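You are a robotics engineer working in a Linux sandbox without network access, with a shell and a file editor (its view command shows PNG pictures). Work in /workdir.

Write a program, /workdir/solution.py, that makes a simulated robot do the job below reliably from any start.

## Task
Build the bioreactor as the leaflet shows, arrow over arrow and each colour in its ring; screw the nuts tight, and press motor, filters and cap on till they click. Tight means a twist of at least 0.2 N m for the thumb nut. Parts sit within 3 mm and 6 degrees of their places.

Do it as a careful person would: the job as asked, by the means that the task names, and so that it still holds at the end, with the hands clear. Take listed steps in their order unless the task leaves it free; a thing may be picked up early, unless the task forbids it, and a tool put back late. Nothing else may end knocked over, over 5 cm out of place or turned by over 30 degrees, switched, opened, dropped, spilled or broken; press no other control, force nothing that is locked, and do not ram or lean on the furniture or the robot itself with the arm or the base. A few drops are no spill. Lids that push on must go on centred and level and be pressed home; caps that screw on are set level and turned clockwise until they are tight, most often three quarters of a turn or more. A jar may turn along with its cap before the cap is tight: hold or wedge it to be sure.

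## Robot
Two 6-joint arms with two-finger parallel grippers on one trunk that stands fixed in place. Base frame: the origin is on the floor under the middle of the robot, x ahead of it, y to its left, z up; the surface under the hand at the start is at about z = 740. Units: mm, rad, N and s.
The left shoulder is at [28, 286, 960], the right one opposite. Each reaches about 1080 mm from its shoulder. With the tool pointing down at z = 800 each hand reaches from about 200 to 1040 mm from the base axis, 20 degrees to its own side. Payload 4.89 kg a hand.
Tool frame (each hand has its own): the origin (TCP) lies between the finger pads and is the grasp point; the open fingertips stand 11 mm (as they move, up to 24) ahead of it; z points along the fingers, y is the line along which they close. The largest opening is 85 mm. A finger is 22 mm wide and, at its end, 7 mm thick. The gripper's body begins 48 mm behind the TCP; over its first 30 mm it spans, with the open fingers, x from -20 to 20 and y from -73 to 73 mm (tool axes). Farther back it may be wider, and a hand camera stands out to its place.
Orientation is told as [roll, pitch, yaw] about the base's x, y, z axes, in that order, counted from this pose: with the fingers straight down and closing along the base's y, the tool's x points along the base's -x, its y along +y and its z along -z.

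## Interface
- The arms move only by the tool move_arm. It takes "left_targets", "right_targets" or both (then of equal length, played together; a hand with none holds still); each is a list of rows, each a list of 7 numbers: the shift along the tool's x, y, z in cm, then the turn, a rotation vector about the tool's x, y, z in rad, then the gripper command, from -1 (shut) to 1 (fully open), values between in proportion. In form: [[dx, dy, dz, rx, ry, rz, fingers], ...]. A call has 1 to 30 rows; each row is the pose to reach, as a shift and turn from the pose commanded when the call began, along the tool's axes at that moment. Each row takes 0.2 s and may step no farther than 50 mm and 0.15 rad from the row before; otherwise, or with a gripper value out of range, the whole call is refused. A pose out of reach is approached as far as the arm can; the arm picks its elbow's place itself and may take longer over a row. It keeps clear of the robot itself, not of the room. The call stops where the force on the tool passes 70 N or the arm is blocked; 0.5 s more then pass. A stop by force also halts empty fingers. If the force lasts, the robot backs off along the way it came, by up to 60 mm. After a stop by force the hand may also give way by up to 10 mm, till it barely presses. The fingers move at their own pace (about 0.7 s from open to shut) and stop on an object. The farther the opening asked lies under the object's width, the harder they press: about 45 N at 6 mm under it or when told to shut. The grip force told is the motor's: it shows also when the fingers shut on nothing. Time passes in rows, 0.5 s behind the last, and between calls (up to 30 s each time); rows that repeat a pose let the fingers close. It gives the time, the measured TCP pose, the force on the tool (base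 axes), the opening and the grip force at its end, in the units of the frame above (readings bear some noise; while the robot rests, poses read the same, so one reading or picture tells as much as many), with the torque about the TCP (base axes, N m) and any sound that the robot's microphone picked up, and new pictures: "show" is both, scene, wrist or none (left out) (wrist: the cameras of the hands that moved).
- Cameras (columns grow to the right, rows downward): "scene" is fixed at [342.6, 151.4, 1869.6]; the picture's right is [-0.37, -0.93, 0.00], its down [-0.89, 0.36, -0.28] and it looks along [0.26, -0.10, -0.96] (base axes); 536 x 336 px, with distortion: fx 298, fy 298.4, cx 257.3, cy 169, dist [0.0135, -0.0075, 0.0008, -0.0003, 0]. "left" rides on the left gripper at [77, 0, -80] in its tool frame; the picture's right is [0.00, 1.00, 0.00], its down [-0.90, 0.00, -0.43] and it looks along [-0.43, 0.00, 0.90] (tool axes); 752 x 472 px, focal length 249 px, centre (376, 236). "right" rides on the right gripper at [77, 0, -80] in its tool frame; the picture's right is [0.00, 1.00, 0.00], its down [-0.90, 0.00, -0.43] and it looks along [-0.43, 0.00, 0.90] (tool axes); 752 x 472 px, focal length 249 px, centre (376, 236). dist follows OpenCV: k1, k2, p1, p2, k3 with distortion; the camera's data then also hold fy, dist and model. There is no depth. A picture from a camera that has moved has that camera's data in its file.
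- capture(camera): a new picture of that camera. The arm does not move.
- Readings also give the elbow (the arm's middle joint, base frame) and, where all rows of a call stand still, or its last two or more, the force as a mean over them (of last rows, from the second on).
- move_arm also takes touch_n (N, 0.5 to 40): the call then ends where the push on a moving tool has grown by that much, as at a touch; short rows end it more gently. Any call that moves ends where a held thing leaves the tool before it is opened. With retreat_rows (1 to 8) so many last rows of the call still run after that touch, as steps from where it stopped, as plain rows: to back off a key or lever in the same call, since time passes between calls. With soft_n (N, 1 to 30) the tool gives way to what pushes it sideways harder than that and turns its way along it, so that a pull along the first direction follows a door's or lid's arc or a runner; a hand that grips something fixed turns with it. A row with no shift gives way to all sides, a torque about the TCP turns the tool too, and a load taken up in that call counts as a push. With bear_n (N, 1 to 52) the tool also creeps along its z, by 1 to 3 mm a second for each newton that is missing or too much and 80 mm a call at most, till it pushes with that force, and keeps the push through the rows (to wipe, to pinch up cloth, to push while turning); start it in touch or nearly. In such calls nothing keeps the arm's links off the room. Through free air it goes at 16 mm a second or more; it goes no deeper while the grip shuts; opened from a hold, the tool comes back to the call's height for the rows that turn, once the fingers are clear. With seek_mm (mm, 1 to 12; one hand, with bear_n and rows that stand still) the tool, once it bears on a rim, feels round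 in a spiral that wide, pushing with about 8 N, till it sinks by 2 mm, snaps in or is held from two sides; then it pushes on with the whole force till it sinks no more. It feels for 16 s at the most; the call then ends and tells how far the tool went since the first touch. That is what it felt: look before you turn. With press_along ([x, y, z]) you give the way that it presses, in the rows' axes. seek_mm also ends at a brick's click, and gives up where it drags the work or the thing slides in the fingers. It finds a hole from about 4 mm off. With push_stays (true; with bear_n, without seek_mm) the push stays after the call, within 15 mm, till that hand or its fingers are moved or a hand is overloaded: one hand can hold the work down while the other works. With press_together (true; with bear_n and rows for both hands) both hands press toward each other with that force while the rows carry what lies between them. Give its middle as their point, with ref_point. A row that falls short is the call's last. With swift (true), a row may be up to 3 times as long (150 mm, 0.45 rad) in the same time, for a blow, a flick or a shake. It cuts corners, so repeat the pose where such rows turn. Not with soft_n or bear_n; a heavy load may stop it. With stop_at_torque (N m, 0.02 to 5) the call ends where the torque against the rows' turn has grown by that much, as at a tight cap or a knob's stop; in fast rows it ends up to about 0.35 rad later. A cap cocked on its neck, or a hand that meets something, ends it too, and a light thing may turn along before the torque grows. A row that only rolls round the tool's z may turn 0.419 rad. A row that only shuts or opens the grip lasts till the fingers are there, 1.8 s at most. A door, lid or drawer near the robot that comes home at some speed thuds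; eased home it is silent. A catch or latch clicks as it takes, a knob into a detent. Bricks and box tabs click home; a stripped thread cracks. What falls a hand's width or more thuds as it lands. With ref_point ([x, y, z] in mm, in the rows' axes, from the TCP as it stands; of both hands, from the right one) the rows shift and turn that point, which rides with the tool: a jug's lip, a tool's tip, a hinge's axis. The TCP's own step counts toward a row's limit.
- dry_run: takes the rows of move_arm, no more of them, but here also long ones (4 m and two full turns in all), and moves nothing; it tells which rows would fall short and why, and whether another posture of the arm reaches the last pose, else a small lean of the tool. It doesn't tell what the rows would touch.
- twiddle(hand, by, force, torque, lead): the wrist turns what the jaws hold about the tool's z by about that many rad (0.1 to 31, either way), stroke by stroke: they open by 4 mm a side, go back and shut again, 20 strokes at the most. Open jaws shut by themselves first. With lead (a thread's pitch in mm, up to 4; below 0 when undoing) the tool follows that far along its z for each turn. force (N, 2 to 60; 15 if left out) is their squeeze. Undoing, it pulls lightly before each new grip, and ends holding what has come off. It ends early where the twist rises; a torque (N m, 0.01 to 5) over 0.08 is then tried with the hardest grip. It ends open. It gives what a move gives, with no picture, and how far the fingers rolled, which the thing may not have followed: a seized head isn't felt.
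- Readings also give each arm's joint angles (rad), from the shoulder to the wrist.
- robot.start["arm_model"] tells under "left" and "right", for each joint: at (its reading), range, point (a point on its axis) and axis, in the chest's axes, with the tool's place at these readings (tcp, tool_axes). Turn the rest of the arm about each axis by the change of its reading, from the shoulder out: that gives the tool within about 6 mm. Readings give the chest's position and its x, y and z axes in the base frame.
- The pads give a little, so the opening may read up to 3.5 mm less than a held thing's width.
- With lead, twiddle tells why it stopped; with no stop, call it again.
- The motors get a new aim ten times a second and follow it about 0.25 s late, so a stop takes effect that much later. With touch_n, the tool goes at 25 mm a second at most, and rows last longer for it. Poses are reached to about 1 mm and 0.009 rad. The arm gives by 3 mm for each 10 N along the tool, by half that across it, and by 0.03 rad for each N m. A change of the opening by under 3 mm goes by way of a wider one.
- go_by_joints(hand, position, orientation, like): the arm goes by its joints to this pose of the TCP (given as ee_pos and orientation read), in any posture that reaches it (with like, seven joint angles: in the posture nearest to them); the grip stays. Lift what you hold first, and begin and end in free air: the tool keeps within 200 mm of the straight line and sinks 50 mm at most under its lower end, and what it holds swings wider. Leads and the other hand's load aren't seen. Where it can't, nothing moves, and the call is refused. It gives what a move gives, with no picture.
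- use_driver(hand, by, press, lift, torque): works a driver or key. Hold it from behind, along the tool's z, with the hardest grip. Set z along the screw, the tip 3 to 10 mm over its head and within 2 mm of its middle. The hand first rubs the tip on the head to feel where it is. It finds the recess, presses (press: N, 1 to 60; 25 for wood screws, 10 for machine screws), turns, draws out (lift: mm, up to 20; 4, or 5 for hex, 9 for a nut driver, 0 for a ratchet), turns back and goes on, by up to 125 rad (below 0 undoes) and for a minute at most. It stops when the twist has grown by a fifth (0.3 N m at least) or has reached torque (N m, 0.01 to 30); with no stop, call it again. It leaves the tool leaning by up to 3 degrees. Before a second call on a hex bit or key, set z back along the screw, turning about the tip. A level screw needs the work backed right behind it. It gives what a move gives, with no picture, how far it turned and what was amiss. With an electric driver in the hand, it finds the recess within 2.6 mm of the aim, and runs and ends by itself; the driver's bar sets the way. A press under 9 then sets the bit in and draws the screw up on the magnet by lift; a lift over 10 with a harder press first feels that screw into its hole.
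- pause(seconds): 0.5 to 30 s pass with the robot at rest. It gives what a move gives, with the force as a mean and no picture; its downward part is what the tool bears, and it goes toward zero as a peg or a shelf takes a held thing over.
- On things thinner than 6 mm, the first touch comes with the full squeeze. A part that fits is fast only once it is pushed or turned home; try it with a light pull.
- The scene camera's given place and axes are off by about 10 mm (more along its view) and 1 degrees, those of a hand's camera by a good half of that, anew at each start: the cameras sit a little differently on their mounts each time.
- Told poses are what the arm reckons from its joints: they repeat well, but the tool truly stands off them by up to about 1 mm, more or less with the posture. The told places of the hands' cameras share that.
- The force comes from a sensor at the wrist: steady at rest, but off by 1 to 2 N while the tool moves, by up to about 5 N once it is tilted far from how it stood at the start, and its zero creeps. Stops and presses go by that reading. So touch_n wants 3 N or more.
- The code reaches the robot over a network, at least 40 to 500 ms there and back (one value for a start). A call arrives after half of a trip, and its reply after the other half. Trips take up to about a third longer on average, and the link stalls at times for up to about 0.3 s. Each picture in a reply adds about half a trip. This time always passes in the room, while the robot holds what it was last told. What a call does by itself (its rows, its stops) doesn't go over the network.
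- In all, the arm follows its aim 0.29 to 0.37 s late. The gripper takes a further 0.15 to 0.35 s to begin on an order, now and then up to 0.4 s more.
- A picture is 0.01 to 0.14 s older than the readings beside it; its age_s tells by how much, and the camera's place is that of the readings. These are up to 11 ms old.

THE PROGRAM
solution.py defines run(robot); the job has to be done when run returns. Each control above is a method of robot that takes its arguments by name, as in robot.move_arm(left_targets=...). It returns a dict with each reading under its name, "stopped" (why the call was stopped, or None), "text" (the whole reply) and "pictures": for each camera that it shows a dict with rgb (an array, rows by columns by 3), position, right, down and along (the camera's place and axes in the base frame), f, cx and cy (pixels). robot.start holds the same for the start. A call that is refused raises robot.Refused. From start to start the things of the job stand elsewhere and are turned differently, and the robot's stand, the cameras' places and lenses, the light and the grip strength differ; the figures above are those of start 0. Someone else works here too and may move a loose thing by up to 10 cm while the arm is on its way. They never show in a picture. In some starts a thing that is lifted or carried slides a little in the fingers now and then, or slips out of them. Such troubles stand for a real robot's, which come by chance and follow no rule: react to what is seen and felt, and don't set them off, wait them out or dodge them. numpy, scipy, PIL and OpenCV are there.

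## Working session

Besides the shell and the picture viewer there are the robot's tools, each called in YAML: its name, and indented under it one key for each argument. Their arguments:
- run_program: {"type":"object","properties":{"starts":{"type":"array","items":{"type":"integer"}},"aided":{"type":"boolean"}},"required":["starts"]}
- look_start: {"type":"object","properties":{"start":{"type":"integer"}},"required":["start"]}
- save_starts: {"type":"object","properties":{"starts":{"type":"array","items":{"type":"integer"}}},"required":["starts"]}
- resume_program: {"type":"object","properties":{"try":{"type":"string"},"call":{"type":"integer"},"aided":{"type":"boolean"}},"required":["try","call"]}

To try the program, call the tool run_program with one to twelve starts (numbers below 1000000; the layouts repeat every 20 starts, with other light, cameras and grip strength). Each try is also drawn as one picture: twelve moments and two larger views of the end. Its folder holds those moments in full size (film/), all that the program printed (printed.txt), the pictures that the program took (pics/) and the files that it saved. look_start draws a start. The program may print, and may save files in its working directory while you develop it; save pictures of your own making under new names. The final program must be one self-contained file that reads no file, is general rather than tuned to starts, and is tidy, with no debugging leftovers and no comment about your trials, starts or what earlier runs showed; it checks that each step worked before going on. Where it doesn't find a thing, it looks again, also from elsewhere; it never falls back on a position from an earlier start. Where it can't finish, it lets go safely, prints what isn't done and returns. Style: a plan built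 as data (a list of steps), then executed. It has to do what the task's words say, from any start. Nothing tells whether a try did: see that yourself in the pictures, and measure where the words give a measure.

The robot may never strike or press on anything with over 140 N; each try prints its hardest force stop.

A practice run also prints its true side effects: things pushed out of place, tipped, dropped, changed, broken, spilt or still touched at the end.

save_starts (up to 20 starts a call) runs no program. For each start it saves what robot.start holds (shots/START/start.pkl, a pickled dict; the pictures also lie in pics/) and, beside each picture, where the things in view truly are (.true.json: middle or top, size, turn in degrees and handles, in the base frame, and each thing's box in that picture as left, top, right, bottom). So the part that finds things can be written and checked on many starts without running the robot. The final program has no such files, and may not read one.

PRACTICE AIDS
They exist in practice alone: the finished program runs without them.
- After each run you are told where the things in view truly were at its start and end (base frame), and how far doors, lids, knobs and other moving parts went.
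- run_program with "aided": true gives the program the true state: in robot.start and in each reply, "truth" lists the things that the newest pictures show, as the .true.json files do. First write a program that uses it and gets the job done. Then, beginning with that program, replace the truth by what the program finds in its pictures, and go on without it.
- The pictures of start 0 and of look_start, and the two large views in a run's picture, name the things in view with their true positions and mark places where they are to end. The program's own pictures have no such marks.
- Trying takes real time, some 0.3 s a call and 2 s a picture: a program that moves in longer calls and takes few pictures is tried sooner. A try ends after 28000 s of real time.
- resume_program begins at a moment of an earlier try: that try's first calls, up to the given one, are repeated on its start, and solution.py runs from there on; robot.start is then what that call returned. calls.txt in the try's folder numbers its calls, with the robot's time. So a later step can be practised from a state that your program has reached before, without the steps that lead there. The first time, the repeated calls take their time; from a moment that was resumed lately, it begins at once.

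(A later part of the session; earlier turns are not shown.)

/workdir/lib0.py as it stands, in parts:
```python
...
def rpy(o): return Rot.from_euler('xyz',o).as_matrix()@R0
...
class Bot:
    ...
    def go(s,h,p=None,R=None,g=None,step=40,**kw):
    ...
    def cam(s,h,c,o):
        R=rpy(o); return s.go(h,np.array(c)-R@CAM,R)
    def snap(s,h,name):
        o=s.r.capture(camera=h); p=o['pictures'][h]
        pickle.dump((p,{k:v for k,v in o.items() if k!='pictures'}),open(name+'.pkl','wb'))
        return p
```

run_program:
  starts: [0]
  aided: true

```text
start 0: the program ran to its end; ended at 7 s after 7 calls; force stops 0; side effects: none; picture: runs/003_start0/film.png
truly, at the start (base frame, mm): bioreactor stand middle [707.0, -42.0, 809.0], turned 12.0 degrees; base bottle middle [532.0, -232.0, 776.0], turned 20.0 degrees; antifoam bottle middle [661.0, -438.0, 776.0], turned 104.0 degrees; glucose bottle middle [696.0, -542.0, 776.0], turned 49.0 degrees; culture vessel middle [558.0, 380.0, 785.0], turned 147.0 degrees; vessel gasket middle [582.0, 165.0, 746.0], turned -102.0 degrees; head plate middle [759.0, 352.0, 753.0], turned -86.0 degrees; acidity probe middle [760.0, -240.0, 827.0], turned -89.0 degrees; oxygen probe middle [761.0, -290.0, 827.0], turned -89.0 degrees; temperature probe middle [762.0, -340.0, 827.0], turned -89.0 degrees; gas sparger middle [763.0, -390.0, 820.0], turned -89.0 degrees; sampling pipe middle [811.0, -389.0, 826.0], turned -89.0 degrees; exhaust condenser middle [810.0, -334.0, 869.0], turned -89.0 degrees; stirrer shaft middle [498.0, -301.0, 804.0], turned 167.0 degrees; thumb nut middle [473.0, 236.0, 748.0], turned 176.0 degrees; thumb nut middle [488.0, -86.0, 748.0], turned -98.0 degrees
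truly, at the end (base frame, mm): bioreactor stand middle [707.0, -42.0, 809.0], turned 12.0 degrees; base bottle middle [532.0, -232.0, 776.0], turned 20.0 degrees; antifoam bottle middle [661.0, -438.0, 776.0], turned 104.0 degrees; glucose bottle middle [696.0, -542.0, 776.0], turned 49.0 degrees; culture vessel middle [558.0, 380.0, 785.0], turned 147.0 degrees; vessel gasket middle [582.0, 165.0, 746.0], turned -102.0 degrees; head plate middle [759.0, 352.0, 753.0], turned -86.0 degrees; acidity probe middle [760.0, -240.0, 827.0], turned -89.0 degrees; oxygen probe middle [761.0, -290.0, 827.0], turned -89.0 degrees; temperature probe middle [762.0, -340.0, 827.0], turned -89.0 degrees; gas sparger middle [763.0, -390.0, 820.0], turned -89.0 degrees; sampling pipe middle [811.0, -389.0, 826.0], turned -89.0 degrees; exhaust condenser middle [810.0, -334.0, 869.0], turned -89.0 degrees; stirrer shaft middle [498.0, -301.0, 804.0], turned 167.0 degrees; thumb nut middle [473.0, 236.0, 748.0], turned 176.0 degrees; thumb nut middle [488.0, -86.0, 748.0], turned -98.0 degrees
time: 6.5
left_ee_pos: [888.6, 239.7, 997.3]
left_orientation: [-0.005, -0.6, 0.002]
left_force: [0.1, 0.8, 1.3]
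left_torque: [-0.14, 0.09, -0.06]
left_gripper_width: 85.3
left_grip_force: 0.1
left_joint angles: [0.065, 0.658, 0.0, 1.323, 2.58, 1.604, 0.056]
left_elbow: [318.9, 396.1, 1295.9]
right_ee_pos: [549.8, -419.5, 1100.2]
right_orientation: [0.0, 0.0, 0.0]
right_force: [0.2, 0.2, 0.0]
right_torque: [-0.04, 0.02, 0.03]
right_gripper_width: 85.3
right_grip_force: 0.2
right_joint angles: [-0.278, -0.044, 0.0, 1.723, 1.679, 1.571, -0.278]
right_elbow: [44.2, -408.1, 1384.8]
left joints allow a turn about the tool's z of: [2.967, -2.967]
chest position: [0.1, 0.1, 960.1]
chest axes: [[1.0, 0.0001, 0.0], [-0.0001, 1.0, 0.0], [0.0, 0.0, 1.0]]
```

```bash
cd /workdir; ls -R runs/003_start0; cat runs/003_start0/calls.txt; ls
```

```text
runs/003_start0:
a0.pkl
a1.pkl
a2.pkl
calls.txt
film
film.png
pics
printed.txt
solution.py

runs/003_start0/film:
00_0s.png
01_0s.png
02_0s.png
03_5s.png
04_5s.png
05_5s.png
06_5s.png
07_5s.png
08_5s.png
09_7s.png
10_7s.png
11_7s.png

runs/003_start0/pics:
000_left.json
000_left.png
000_right.json
000_right.png
000_scene.json
000_scene.png
003_left.json
003_left.png
006_left.json
006_left.png
008_left.json
008_left.png
1 1.5 s move_arm
2 3.6 s move_arm
3 3.7 s capture
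4 5.0 s move_arm
5 5.1 s capture
6 6.5 s move_arm
7 6.5 s capture
ex.py
lib0.py
pics
runs
shots
solution.py
start0
tmp
```

View /workdir/runs/003_start0/pics/006_left.png

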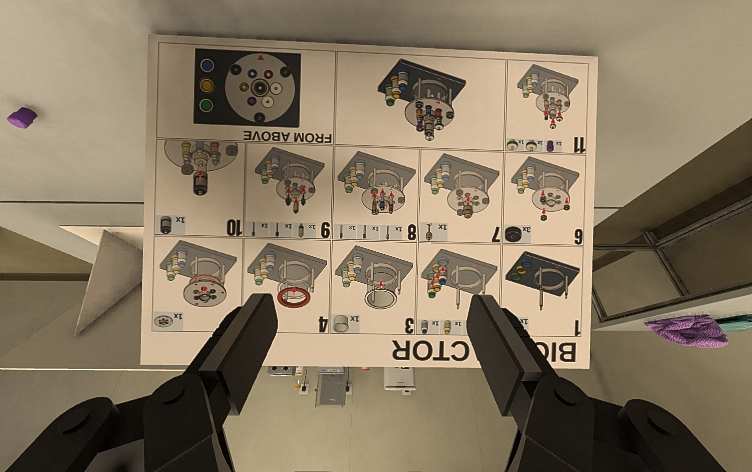

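View /workdir/runs/003_start0/film.png

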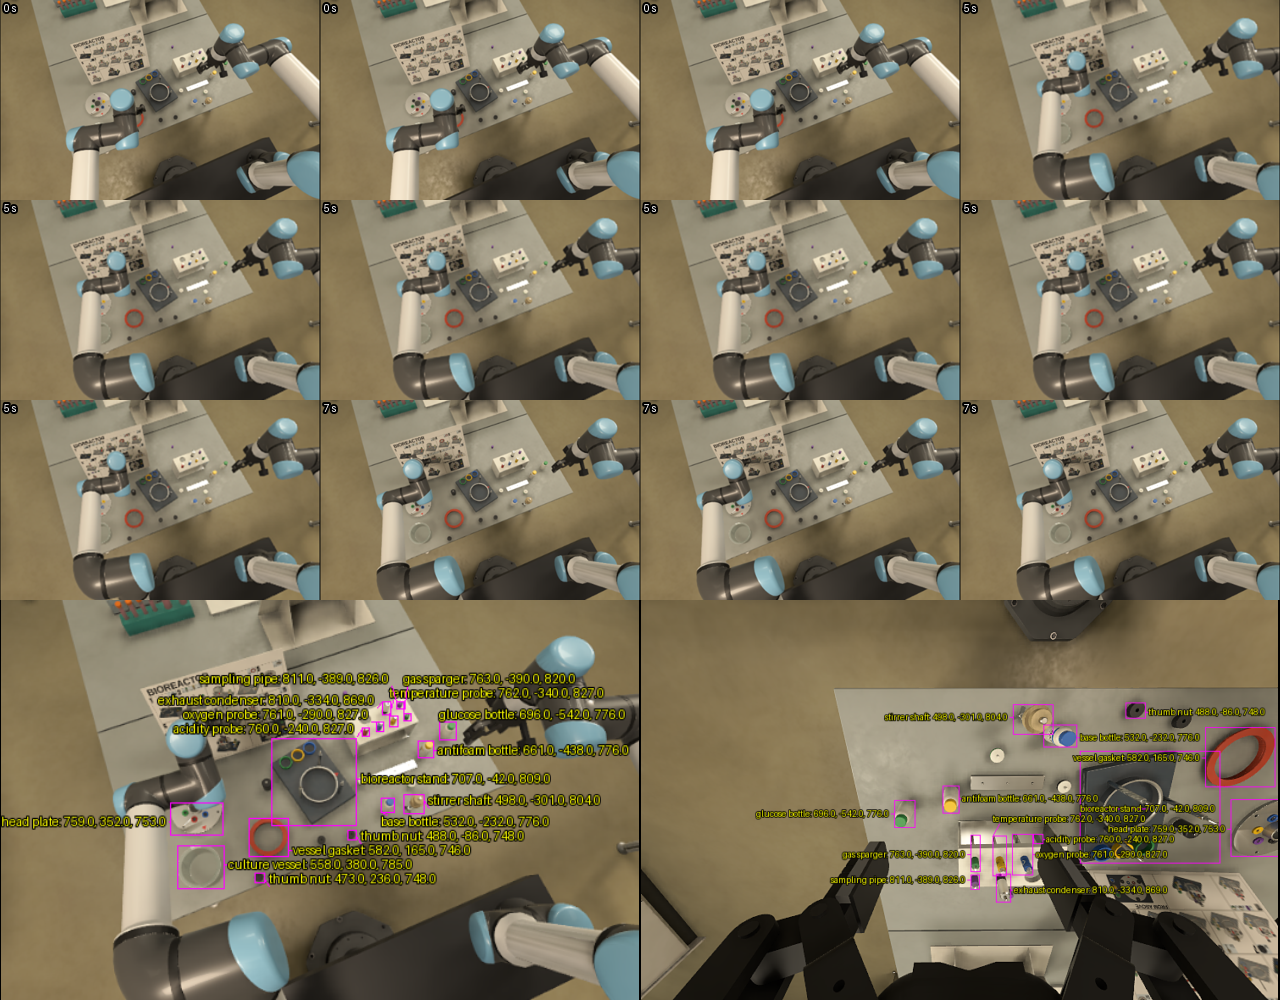

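```bash
cd /workdir; cat > tmp/a.py <<'E'
import pickle,numpy as np,cv2
p,o=pickle.load(open('runs/003_start0/a1.pkl','rb'))
K=np.array([[p['f'],0,p['cx']],[0,p['f'],p['cy']],[0,0,1]])
im=np.array([(149,35),(598,57),(589,368),(141,365)],float)
ob=np.array([(0,0,0),(420,0,0),(420,297,0),(0,297,0)],float)
ok,r,t=cv2.solvePnP(ob,im,K,None)
Rc=np.array([p['right'],p['down'],p['along']]).T
W=(Rc@(cv2.Rodrigues(r)[0]@ob.T+t)).T+p['position']
print(W, Rc@cv2.Rodrigues(r)[0])
print(cv2.projectPoints(ob,r,t,K,None)[0].reshape(-1,2)-im)
print(o.keys()); print(o['truth'][:2])
E
python3 tmp/a.py
```

```text
[[ 884.86562772  -66.76380339  752.05014289]
 [ 901.70243605  352.89976907  753.01652137]
 [1052.30040151  346.27513091 1008.9100877 ]
 [1035.46359317  -73.38844155 1007.94370922]] [[ 0.04008764  0.50706386  0.86094771]
 [ 0.99919898 -0.02230518 -0.03332752]
 [ 0.0023009   0.8615945  -0.50754913]]
[[-1.12413623  0.76683125]
 [ 0.54090018  1.27408695]
 [ 0.93889761 -0.81584976]
 [-0.26699063 -1.20690354]]
dict_keys(['stopped', 'text', 'taken', 'truth'])
[{'name': 'bioreactor stand', 'centre': [707.0, -42.0, 809.0], 'size': [250.0, 180.0, 137.0], 'yaw': 12.0, 'tilt': 0, 'foot_top_z': [740.0, 877.0]}, {'name': 'base bottle', 'centre': [532.0, -232.0, 776.0], 'size': [33.0, 33.0, 73.0], 'yaw': 20.0, 'tilt': 0, 'foot_top_z': [740.0, 813.0]}]
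```

```bash
cd /workdir; cat > ex.py <<'E'
def run(robot):
    b=Bot(robot)
    b.go('right',[550,-420,1100])
    O=np.array([884.9,-66.8,752.]); U=np.array([0.04,0.999,0.002]); V=np.array([0.507,-0.022,0.862]); N=np.array([0.861,-0.033,-0.508])
    b.cam('left',[780,140,1020],[0,-0.6,0])
    k=0
    for v in (215,140,90):
        for u in ((330,210,90) if k%2==0 else (90,210,330)):
            b.cam('left',O+u*U+v*V-N*140,[0,-0.6,-0.04]); b.snap('left',f'l{v}_{u}')
        k+=1
        if v==140: break
    for u in (330,210,90):
        b.cam('left',O+u*U+105*V-N*150,[0,-0.35,-0.04]); b.snap('left',f'l60_{u}')
E
cat lib0.py ex.py > solution.py
```

```text
(no output)
```

run_program:
  starts: [0]

```text
start 0: the program ran to its end; ended at 20 s after 20 calls; force stops 0; side effects: none; picture: runs/004_start0/film.png
truly, at the start (base frame, mm): bioreactor stand middle [707.0, -42.0, 809.0], turned 12.0 degrees; base bottle middle [532.0, -232.0, 776.0], turned 20.0 degrees; antifoam bottle middle [661.0, -438.0, 776.0], turned 104.0 degrees; glucose bottle middle [696.0, -542.0, 776.0], turned 49.0 degrees; culture vessel middle [558.0, 380.0, 785.0], turned 147.0 degrees; vessel gasket middle [582.0, 165.0, 746.0], turned -102.0 degrees; head plate middle [759.0, 352.0, 753.0], turned -86.0 degrees; acidity probe middle [760.0, -240.0, 827.0], turned -89.0 degrees; oxygen probe middle [761.0, -290.0, 827.0], turned -89.0 degrees; temperature probe middle [762.0, -340.0, 827.0], turned -89.0 degrees; gas sparger middle [763.0, -390.0, 820.0], turned -89.0 degrees; sampling pipe middle [811.0, -389.0, 826.0], turned -89.0 degrees; exhaust condenser middle [810.0, -334.0, 869.0], turned -89.0 degrees; stirrer shaft middle [498.0, -301.0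, 804.0], turned 167.0 degrees; thumb nut middle [473.0, 236.0, 748.0], turned 176.0 degrees; thumb nut middle [488.0, -86.0, 748.0], turned -98.0 degrees
truly, at the end (base frame, mm): bioreactor stand middle [707.0, -42.0, 809.0], turned 12.0 degrees; base bottle middle [532.0, -232.0, 776.0], turned 20.0 degrees; antifoam bottle middle [661.0, -438.0, 776.0], turned 104.0 degrees; glucose bottle middle [696.0, -542.0, 776.0], turned 49.0 degrees; culture vessel middle [558.0, 380.0, 785.0], turned 147.0 degrees; vessel gasket middle [582.0, 165.0, 746.0], turned -102.0 degrees; head plate middle [759.0, 352.0, 753.0], turned -86.0 degrees; acidity probe middle [760.0, -240.0, 827.0], turned -89.0 degrees; oxygen probe middle [761.0, -290.0, 827.0], turned -89.0 degrees; temperature probe middle [762.0, -340.0, 827.0], turned -89.0 degrees; gas sparger middle [763.0, -390.0, 820.0], turned -89.0 degrees; sampling pipe middle [811.0, -389.0, 826.0], turned -89.0 degrees; exhaust condenser middle [810.0, -334.0, 869.0], turned -89.0 degrees; stirrer shaft middle [498.0, -301.0, 804.0], turned 167.0 degrees; thumb nut middle [488.0, -86.0, 748.0], turned -98.0 degrees; thumb nut middle [508.0, 10.0, 748.0], turned -113.0 degrees
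```

```bash
cd /workdir; cat > tmp/a.py <<'E'
import pickle,numpy as np,cv2
def L(n):
    p,o=pickle.load(open(f'runs/004_start0/{n}.pkl','rb'))
    return p['rgb'][::-1,::-1,::-1]
for v in (215,140,60):
    ims=[L(f'l{v}_{u}')[150:,100:650] for u in (330,210,90)]
    for i,im in enumerate(ims):
        cv2.imwrite(f'tmp/leaf_{v}_{i}.png',cv2.resize(im,None,fx=2.4,fy=2.4,interpolation=cv2.INTER_CUBIC))
    cv2.imwrite(f'tmp/leaf_{v}.png',np.hstack(ims))
E
python3 tmp/a.py
```

```text
(no output)
```

View /workdir/tmp/leaf_215_0.png

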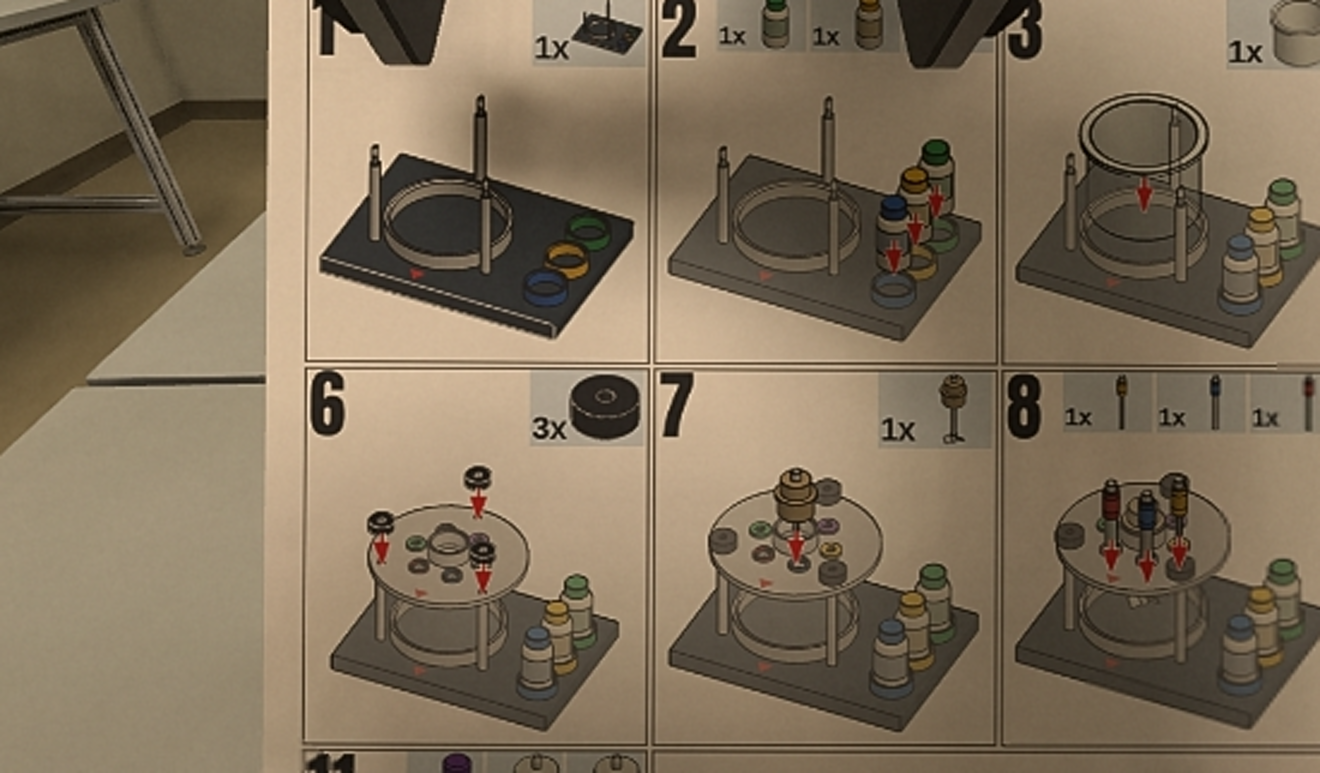

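View /workdir/tmp/leaf_215_2.png

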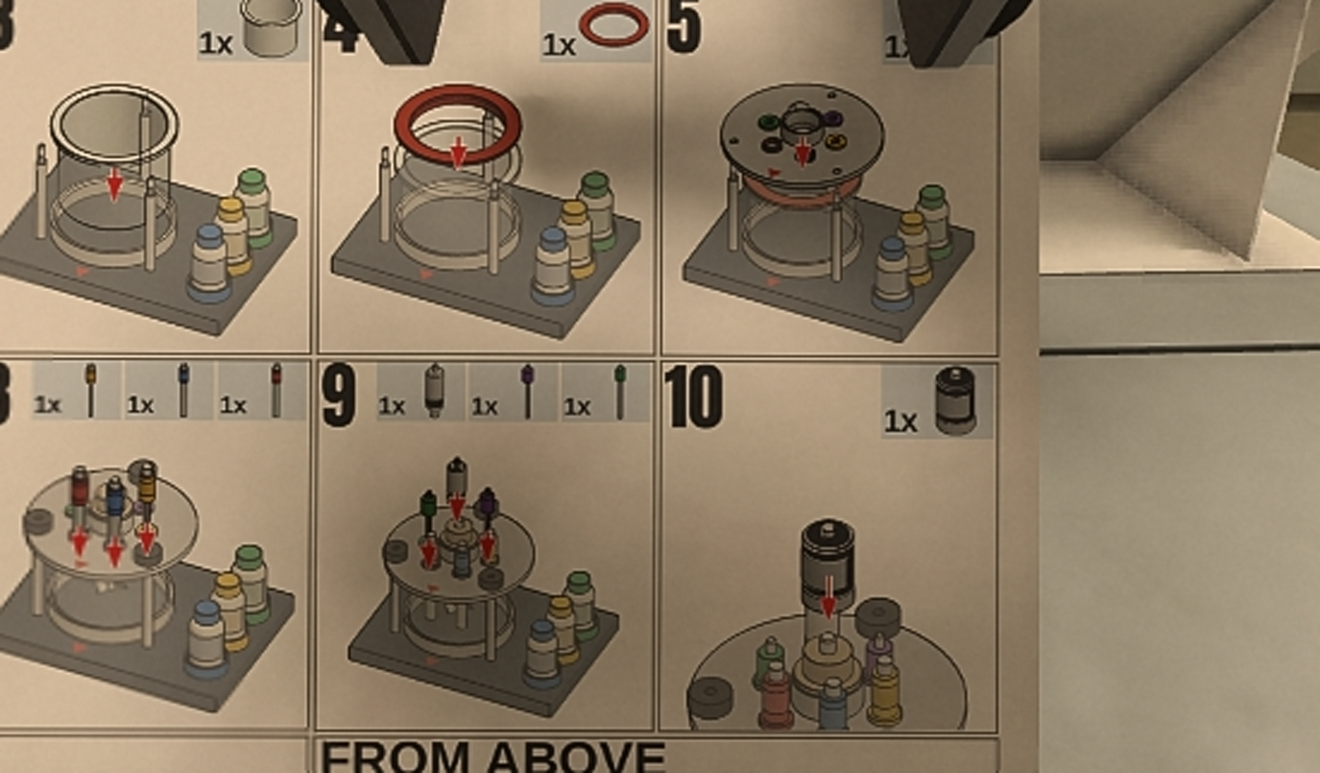

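View /workdir/tmp/leaf_140_2.png

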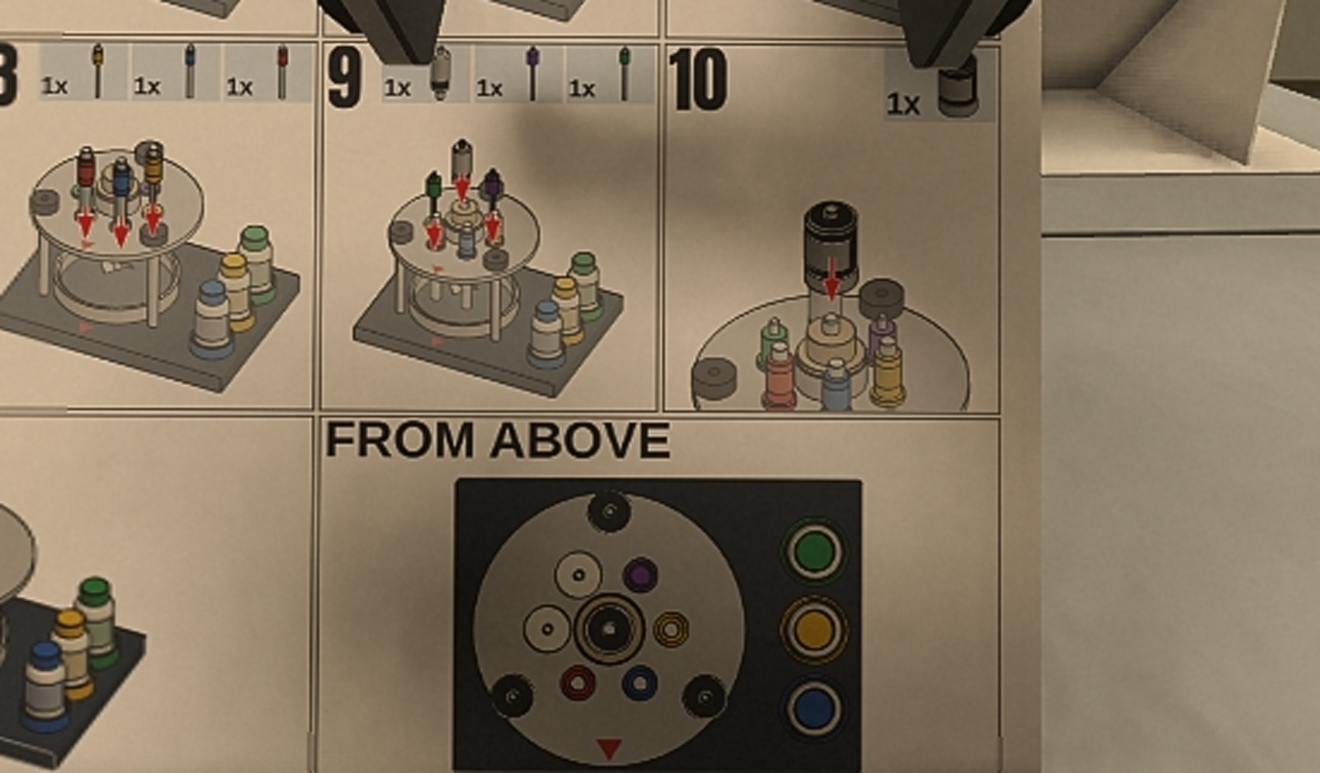

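View /workdir/tmp/leaf_140_0.png

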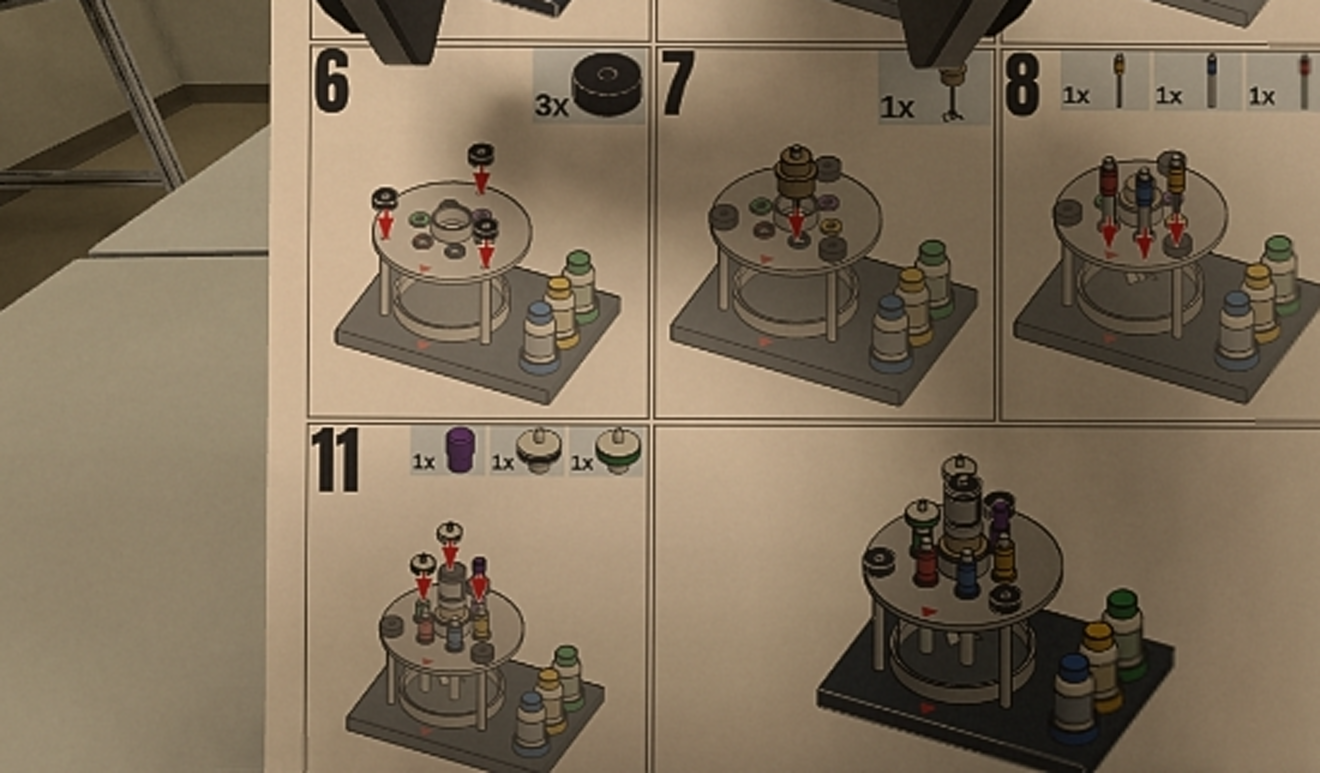

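```bash
cd /workdir; cat > tmp/a.py <<'E'
import pickle,numpy as np,cv2,json
for grp,ss in enumerate([range(2,8),range(8,14),range(14,20)]):
    ims=[]
    for s in ss:
        d=pickle.load(open(f'shots/{s}/start.pkl','rb'))
        im=d['pictures']['right']['rgb'][30:400,60:,::-1].copy()
        cv2.putText(im,str(s),(5,20),0,0.7,(0,255,255),2)
        ims.append(im)
    cv2.imwrite(f'tmp/r{grp}.png',np.vstack([np.hstack(ims[r*2:r*2+2]) for r in range(3)]))
for s in (4,11):
    for th in json.load(open(f'shots/{s}/pics/000_right.true.json'))['things']:
        if th['tilt'] or 'stirrer' in th['name']: print(s,th)
for s in range(20):
    for th in json.load(open(f'shots/{s}/pics/000_right.true.json'))['things']:
        if th['tilt']: print(s,th)
E
python3 tmp/a.py
```

```text
4 {'name': 'stirrer shaft', 'centre': [696.0, -152.0, 765.0], 'size': [41.0, 41.0, 128.0], 'yaw': 92.0, 'tilt': 81, 'foot_top_z': [735.0, 795.0], 'box': [393, 229, 415, 282]}
11 {'name': 'stirrer shaft', 'centre': [670.0, -180.0, 813.0], 'size': [41.0, 41.0, 128.0], 'yaw': 114.0, 'tilt': 2, 'foot_top_z': [749.0, 878.0], 'box': [436, 235, 469, 286]}
4 {'name': 'stirrer shaft', 'centre': [696.0, -152.0, 765.0], 'size': [41.0, 41.0, 128.0], 'yaw': 92.0, 'tilt': 81, 'foot_top_z': [735.0, 795.0], 'box': [393, 229, 415, 282]}
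11 {'name': 'stirrer shaft', 'centre': [670.0, -180.0, 813.0], 'size': [41.0, 41.0, 128.0], 'yaw': 114.0, 'tilt': 2, 'foot_top_z': [749.0, 878.0], 'box': [436, 235, 469, 286]}
```

View /workdir/tmp/r0.png

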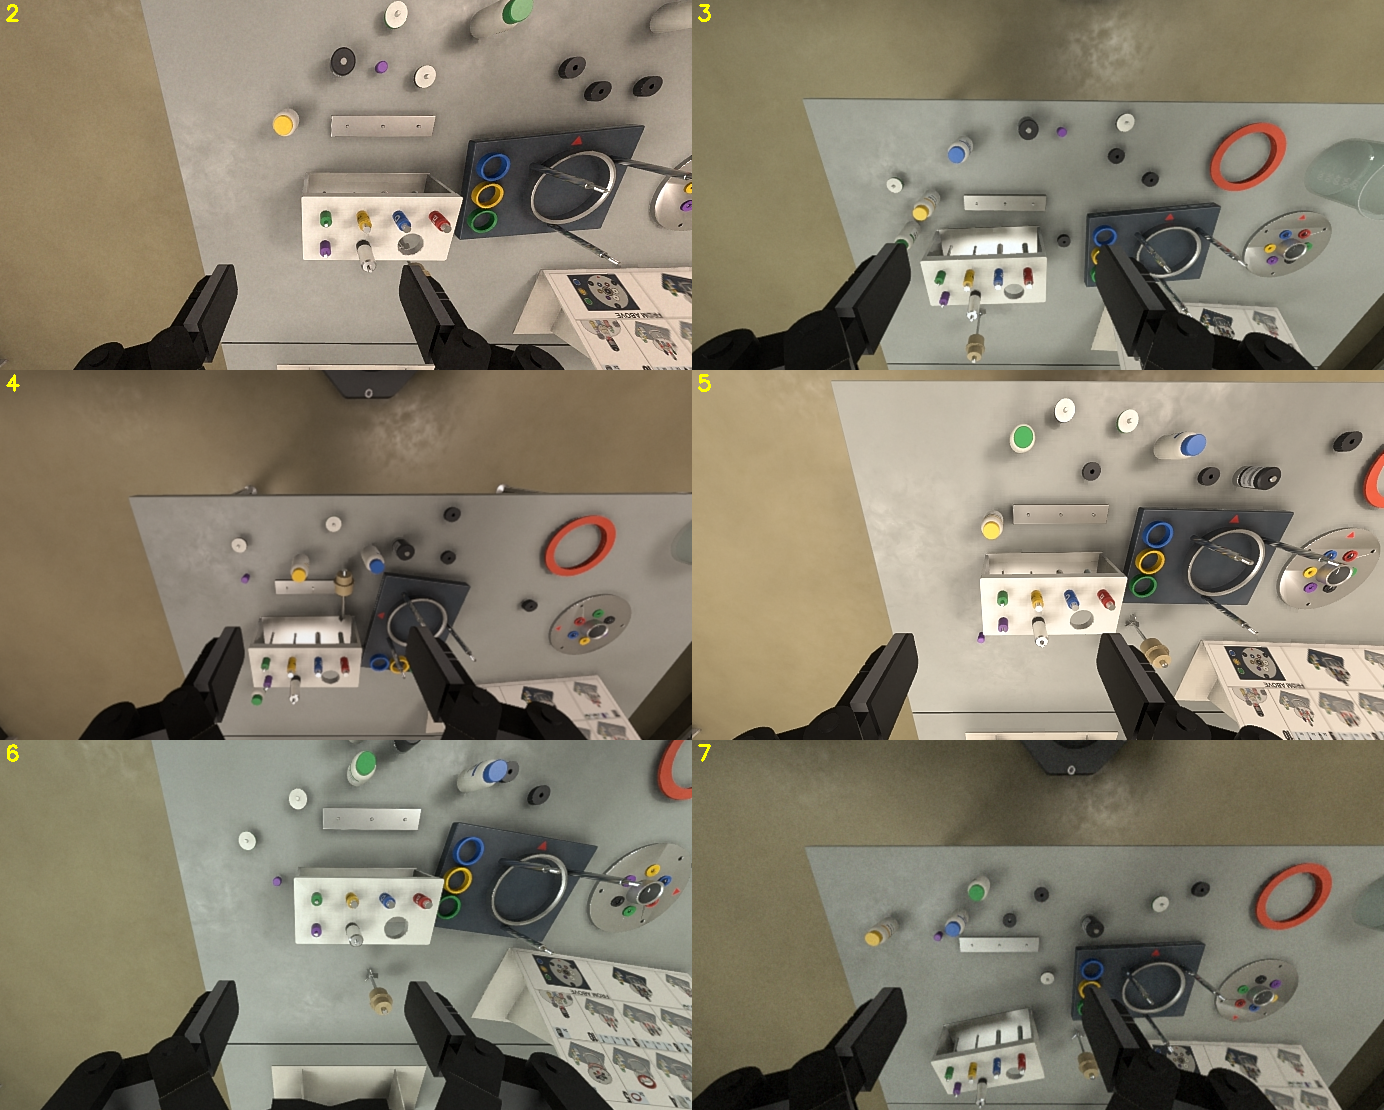

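View /workdir/tmp/r1.png

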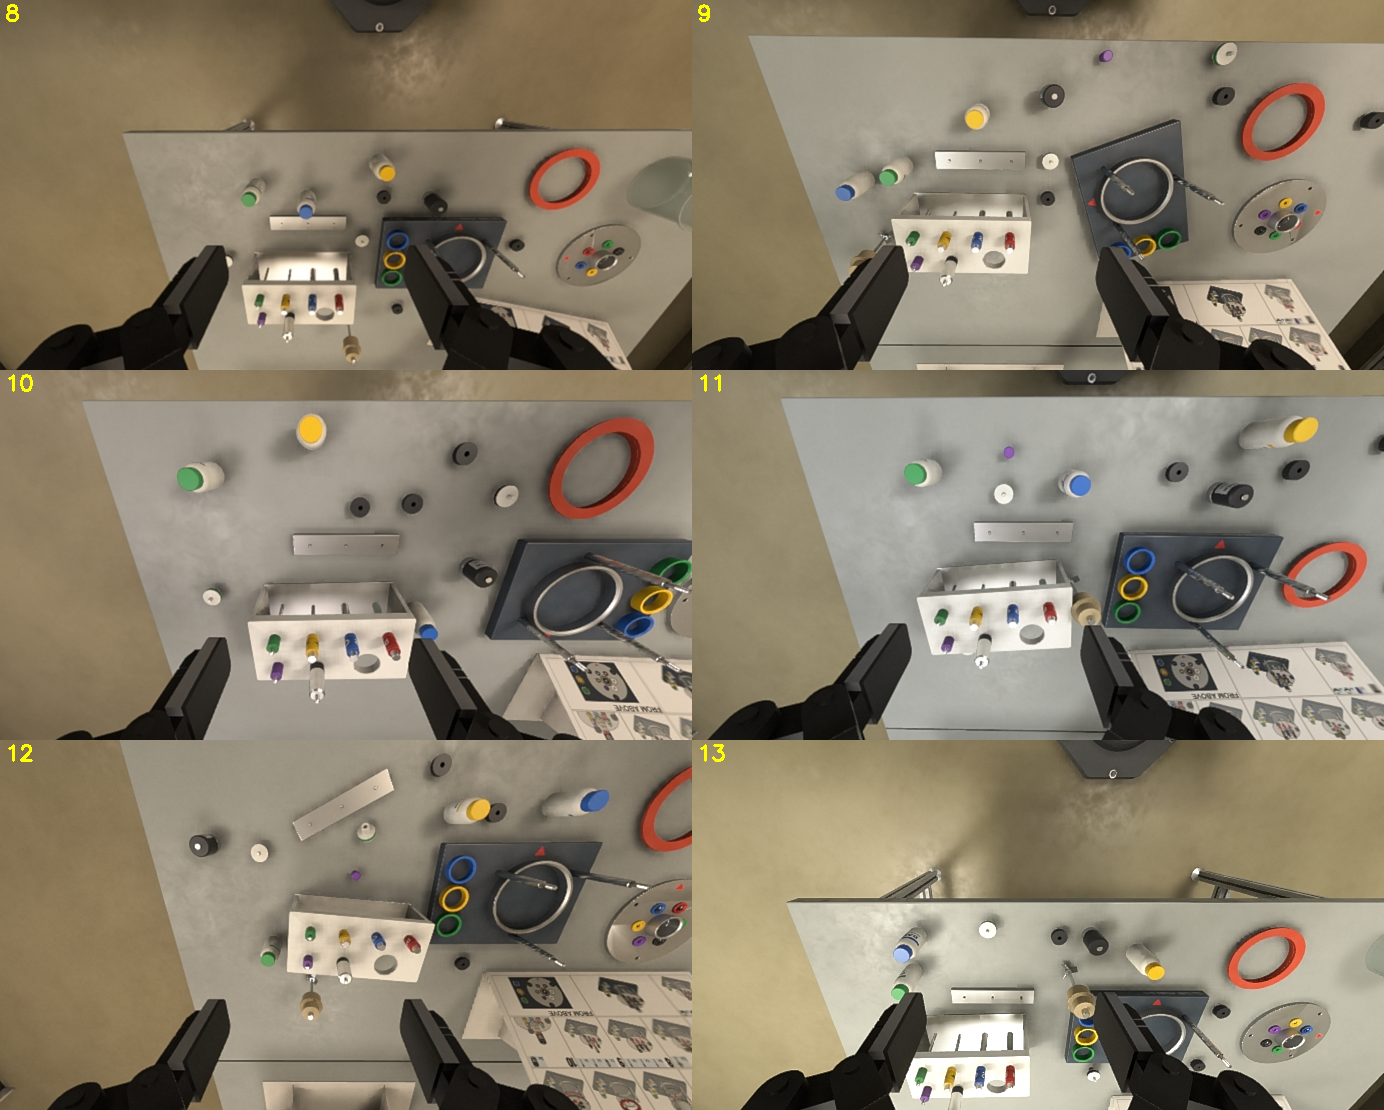

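View /workdir/tmp/r2.png

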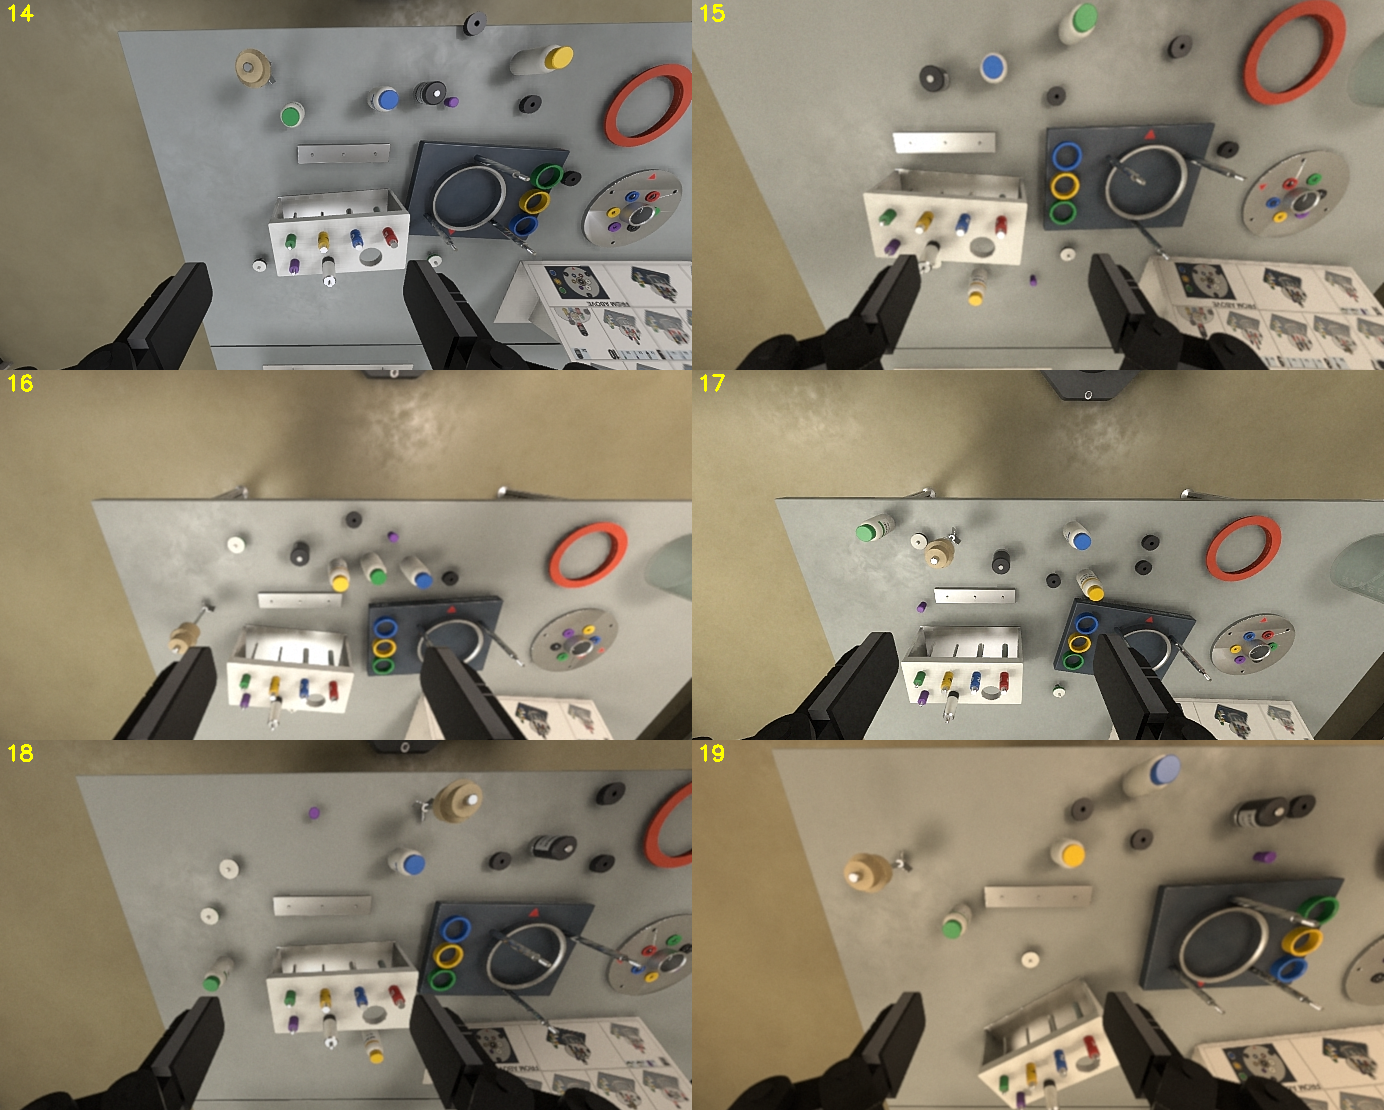

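```bash
cd /workdir; cat >> lib0.py <<'E'
def Rz(a): return Rot.from_rotvec([0,0,a]).as_matrix()
def look(b,h,tgt,dist,yaw,elev,name,off=0):
    # camera looks at tgt from dist, heading yaw (deg), elev deg below horizontal
    y=np.radians(yaw); e=np.radians(elev)
    d=np.array([np.cos(y)*np.cos(e),np.sin(y)*np.cos(e),-np.sin(e)])
    pitch=-(np.radians(64.5)-e)-np.radians(off)
    b.cam(h,np.array(tgt)-d*dist,[0,pitch,y]); b.snap(h,name)
E
cat > ex.py <<'E'
def run(robot):
    b=Bot(robot)
    b.go('right',[450,-520,1100])
    k=0
    for yaw in (0,-60,-120,-60,0,60,110):
        look(b,'left',[700,150,750],300,yaw,65 if k%2==0 else 80,f'cl{k}'); k+=1
    b.go('left',[700,300,1000],rpy([0,0,0]))
    for i,(yaw,el) in enumerate(((0,89),(0,45),(-70,50),(70,50))):
        look(b,'left',[759,352,750],190,yaw,el,f'plate{i}')
    b.go('left',[600,300,1000],rpy([0,0,0]))
    look(b,'left',[558,380,800],220,0,89,'ves0')
    look(b,'left',[558,380,800],220,0,30,'ves1')
    look(b,'left',[582,165,746],180,0,30,'gas1')
    look(b,'left',[582,165,746],180,0,89,'gas0')
    look(b,'left',[508,10,748],140,0,65,'nut0')
    look(b,'left',[508,10,748],140,0,25,'nut1')
    b.go('left',[600,100,1000],rpy([0,0,0]))
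    look(b,'left',[720,115,770],160,0,25,'mot1')
    look(b,'left',[720,115,770],160,0,60,'mot0')
    b.go('left',[600,100,1000],rpy([0,0,0]))
    look(b,'left',[690,-45,800],260,0,89,'st0')
    look(b,'left',[690,-45,800],260,0,30,'st1')
    look(b,'left',[690,-45,800],260,-70,35,'st2')
    b.go('left',[600,100,1000],rpy([0,0,0]))
    b.go('left',[500,450,1050],rpy([0,0,0]))
    k=0
    for yaw in (0,60,120,60,0,-60,-110):
        look(b,'right',[680,-220,750],320,yaw,65 if k%2==0 else 80,f'cr{k}'); k+=1
    b.go('right',[600,-300,1050],rpy([0,0,0]))
    look(b,'right',[785,-315,850],200,0,89,'rack0')
    look(b,'right',[785,-315,850],200,0,45,'rack1')
    look(b,'right',[785,-315,830],200,0,8,'rack2')
    b.go('right',[600,-300,1050],rpy([0,0,0]))
    look(b,'right',[785,-360,860],170,80,25,'rack3')
    b.go('right',[600,-300,1050],rpy([0,0,0]))
    look(b,'right',[498,-301,820],190,0,60,'sti0')
    look(b,'right',[498,-301,810],170,0,5,'sti1')
    b.go('right',[400,-350,1000],rpy([0,0,0]))
    look(b,'right',[575,-340,750],140,60,25,'fil0')
    look(b,'right',[575,-340,750],140,60,60,'fil1')
    b.go('right',[600,-300,1050],rpy([0,0,0]))
E
cat lib0.py ex.py > solution.py
```

```text
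(no output)
```

run_program:
  starts: [0]
  aided: true

```text
start 0: the program ran to its end; ended at 118 s after 86 calls; force stops 0; side effects: none; picture: runs/005_start0/film.png
truly, at the start (base frame, mm): bioreactor stand middle [707.0, -42.0, 809.0], turned 12.0 degrees; base bottle middle [532.0, -232.0, 776.0], turned 20.0 degrees; antifoam bottle middle [661.0, -438.0, 776.0], turned 104.0 degrees; glucose bottle middle [696.0, -542.0, 776.0], turned 49.0 degrees; culture vessel middle [558.0, 380.0, 785.0], turned 147.0 degrees; vessel gasket middle [582.0, 165.0, 746.0], turned -102.0 degrees; head plate middle [759.0, 352.0, 753.0], turned -86.0 degrees; acidity probe middle [760.0, -240.0, 827.0], turned -89.0 degrees; oxygen probe middle [761.0, -290.0, 827.0], turned -89.0 degrees; temperature probe middle [762.0, -340.0, 827.0], turned -89.0 degrees; gas sparger middle [763.0, -390.0, 820.0], turned -89.0 degrees; sampling pipe middle [811.0, -389.0, 826.0], turned -89.0 degrees; exhaust condenser middle [810.0, -334.0, 869.0], turned -89.0 degrees; stirrer shaft middle [498.0, -301.0, 804.0], turned 167.0 degrees; thumb nut middle [473.0, 236.0, 748.0], turned 176.0 degrees; thumb nut middle [488.0, -86.0, 748.0], turned -98.0 degrees
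truly, at the end (base frame, mm): bioreactor stand middle [707.0, -42.0, 809.0], turned 12.0 degrees; base bottle middle [531.0, -232.0, 776.0], turned 20.0 degrees; antifoam bottle middle [661.0, -438.0, 776.0], turned 104.0 degrees; glucose bottle middle [696.0, -542.0, 776.0], turned 49.0 degrees; culture vessel middle [558.0, 380.0, 785.0], turned 147.0 degrees; vessel gasket middle [582.0, 165.0, 746.0], turned -102.0 degrees; head plate middle [759.0, 352.0, 753.0], turned -86.0 degrees; acidity probe middle [760.0, -240.0, 827.0], turned -89.0 degrees; oxygen probe middle [761.0, -290.0, 827.0], turned -89.0 degrees; temperature probe middle [762.0, -340.0, 827.0], turned -89.0 degrees; gas sparger middle [763.0, -390.0, 820.0], turned -89.0 degrees; sampling pipe middle [811.0, -389.0, 826.0], turned -89.0 degrees; exhaust condenser middle [810.0, -334.0, 869.0], turned -89.0 degrees; stirrer shaft middle [595.0, -268.0, 759.0], turned 142.0 degrees; thumb nut middle [473.0, 236.0, 748.0], turned 176.0 degrees; thumb nut middle [488.0, -86.0, 748.0], turned -98.0 degrees
STOP None [-6.05393277  7.1         1.26788061] time: 58.6
left_ee_pos: [716.3, -37.9, 956.5]
left_orientation: [-0.005, 0.401, -0.001]
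left_force: [-0.6, -0.9, 0.0]
left_torque: [0.15, -0.08, -0.06]
left_gripper_width: 85.3
left_grip_force: 0.1
left_joint angles: [0.394, 1.21, 0.0, 0.087, 0.925, 1.417, 0.363]
left_elbow: [424.9, 260.8, 1110.1]
left hand out of reach, approached as far as the arm can: row 5 (row 5: joint 3 at its end (1 is at the shoulder); short by 11.0 mm and 0.017 rad)
right_ee_pos: [450.2, -519.8, 1100.0]
right_orientation: [0.0, 0.0, 0.0]
right_force: [0.5, -0.2, 0.0]
right_torque: [0.03, 0.05, 0.0]
right_gripper_width
STOP None [15.44231189 -0.2        19.74114742] time: 108.7
left_ee_pos: [500.0, 450.0, 1052.5]
left_orientation: [0.005, 0.002, -0.003]
left_force: [-0.6, 0.1, -0.9]
left_torque: [-0.02, -0.08, -0.01]
left_gripper_width: 85.3
left_grip_force: 0.1
left_joint angles: [-0.375, -0.147, 0.0, 1.937, 1.792, 1.576, -0.379]
left_elbow: [5.1, 391.0, 1379.9]
right_ee_pos: [452.1, -301.2, 870.3]
right_orientation: [0.004, -0.729, 0.0]
right_force: [0.5, 1.1, 2.6]
right_torque: [-0.09, 0.29, -0.03]
right_gripper_width: 85.3
right_grip_force: 0.0
right_joint angles: [-0.07, 0.237, 0.0, 2.784, 3.751, 1.52, -0.052]
right_elbow: [160.1, -419.9, 1373.0]
rig
```

```bash
cd /workdir; cat > tools.py <<'E'
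import pickle,numpy as np,cv2,sys
def load(run,n):
    p,o=pickle.load(open(f'/workdir/runs/{run}/{n}.pkl','rb')); return p
def mont(ims,cols,out,labels=None):
    ims=[i.copy() for i in ims]
    if labels:
        for i,l in zip(ims,labels): cv2.putText(i,str(l),(5,20),0,0.6,(0,255,255),2)
    h=max(i.shape[0] for i in ims); w=max(i.shape[1] for i in ims)
    ims=[cv2.copyMakeBorder(i,0,h-i.shape[0],0,w-i.shape[1],0) for i in ims]
    while len(ims)%cols: ims.append(ims[0]*0)
    cv2.imwrite(out,np.vstack([np.hstack(ims[r:r+cols]) for r in range(0,len(ims),cols)]))
def crops(run,names,out,box=(226,100,526,350),s=2.2,cols=2,flip=True):
    ims=[]
    for n in names:
        im=load(run,n)['rgb'][box[1]:box[3],box[0]:box[2],::-1]
        if flip: im=im[::-1,::-1]
        ims.append(cv2.resize(im,None,fx=s,fy=s,interpolation=cv2.INTER_CUBIC))
    mont(ims,cols,out,names)
E
python3 -c "
from tools import *
crops('005_start0',['plate0','plate1','ves0','ves1'],'tmp/a.png',(226,110,526,360))
crops('005_start0',['gas0','gas1','st0','st1'],'tmp/b.png',(226,110,526,360))
crops('005_start0',['nut0','nut1','mot0','mot1','fil0','fil1'],'tmp/c.png',(306,166,446,306),3.5,3)
crops('005_start0',['rack0','rack1','rack2','rack3'],'tmp/d.png',(216,110,536,360))
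crops('005_start0',['sti0','sti1'],'tmp/e.png',(256,80,496,400),3)
"
```

```text
(no output)
```

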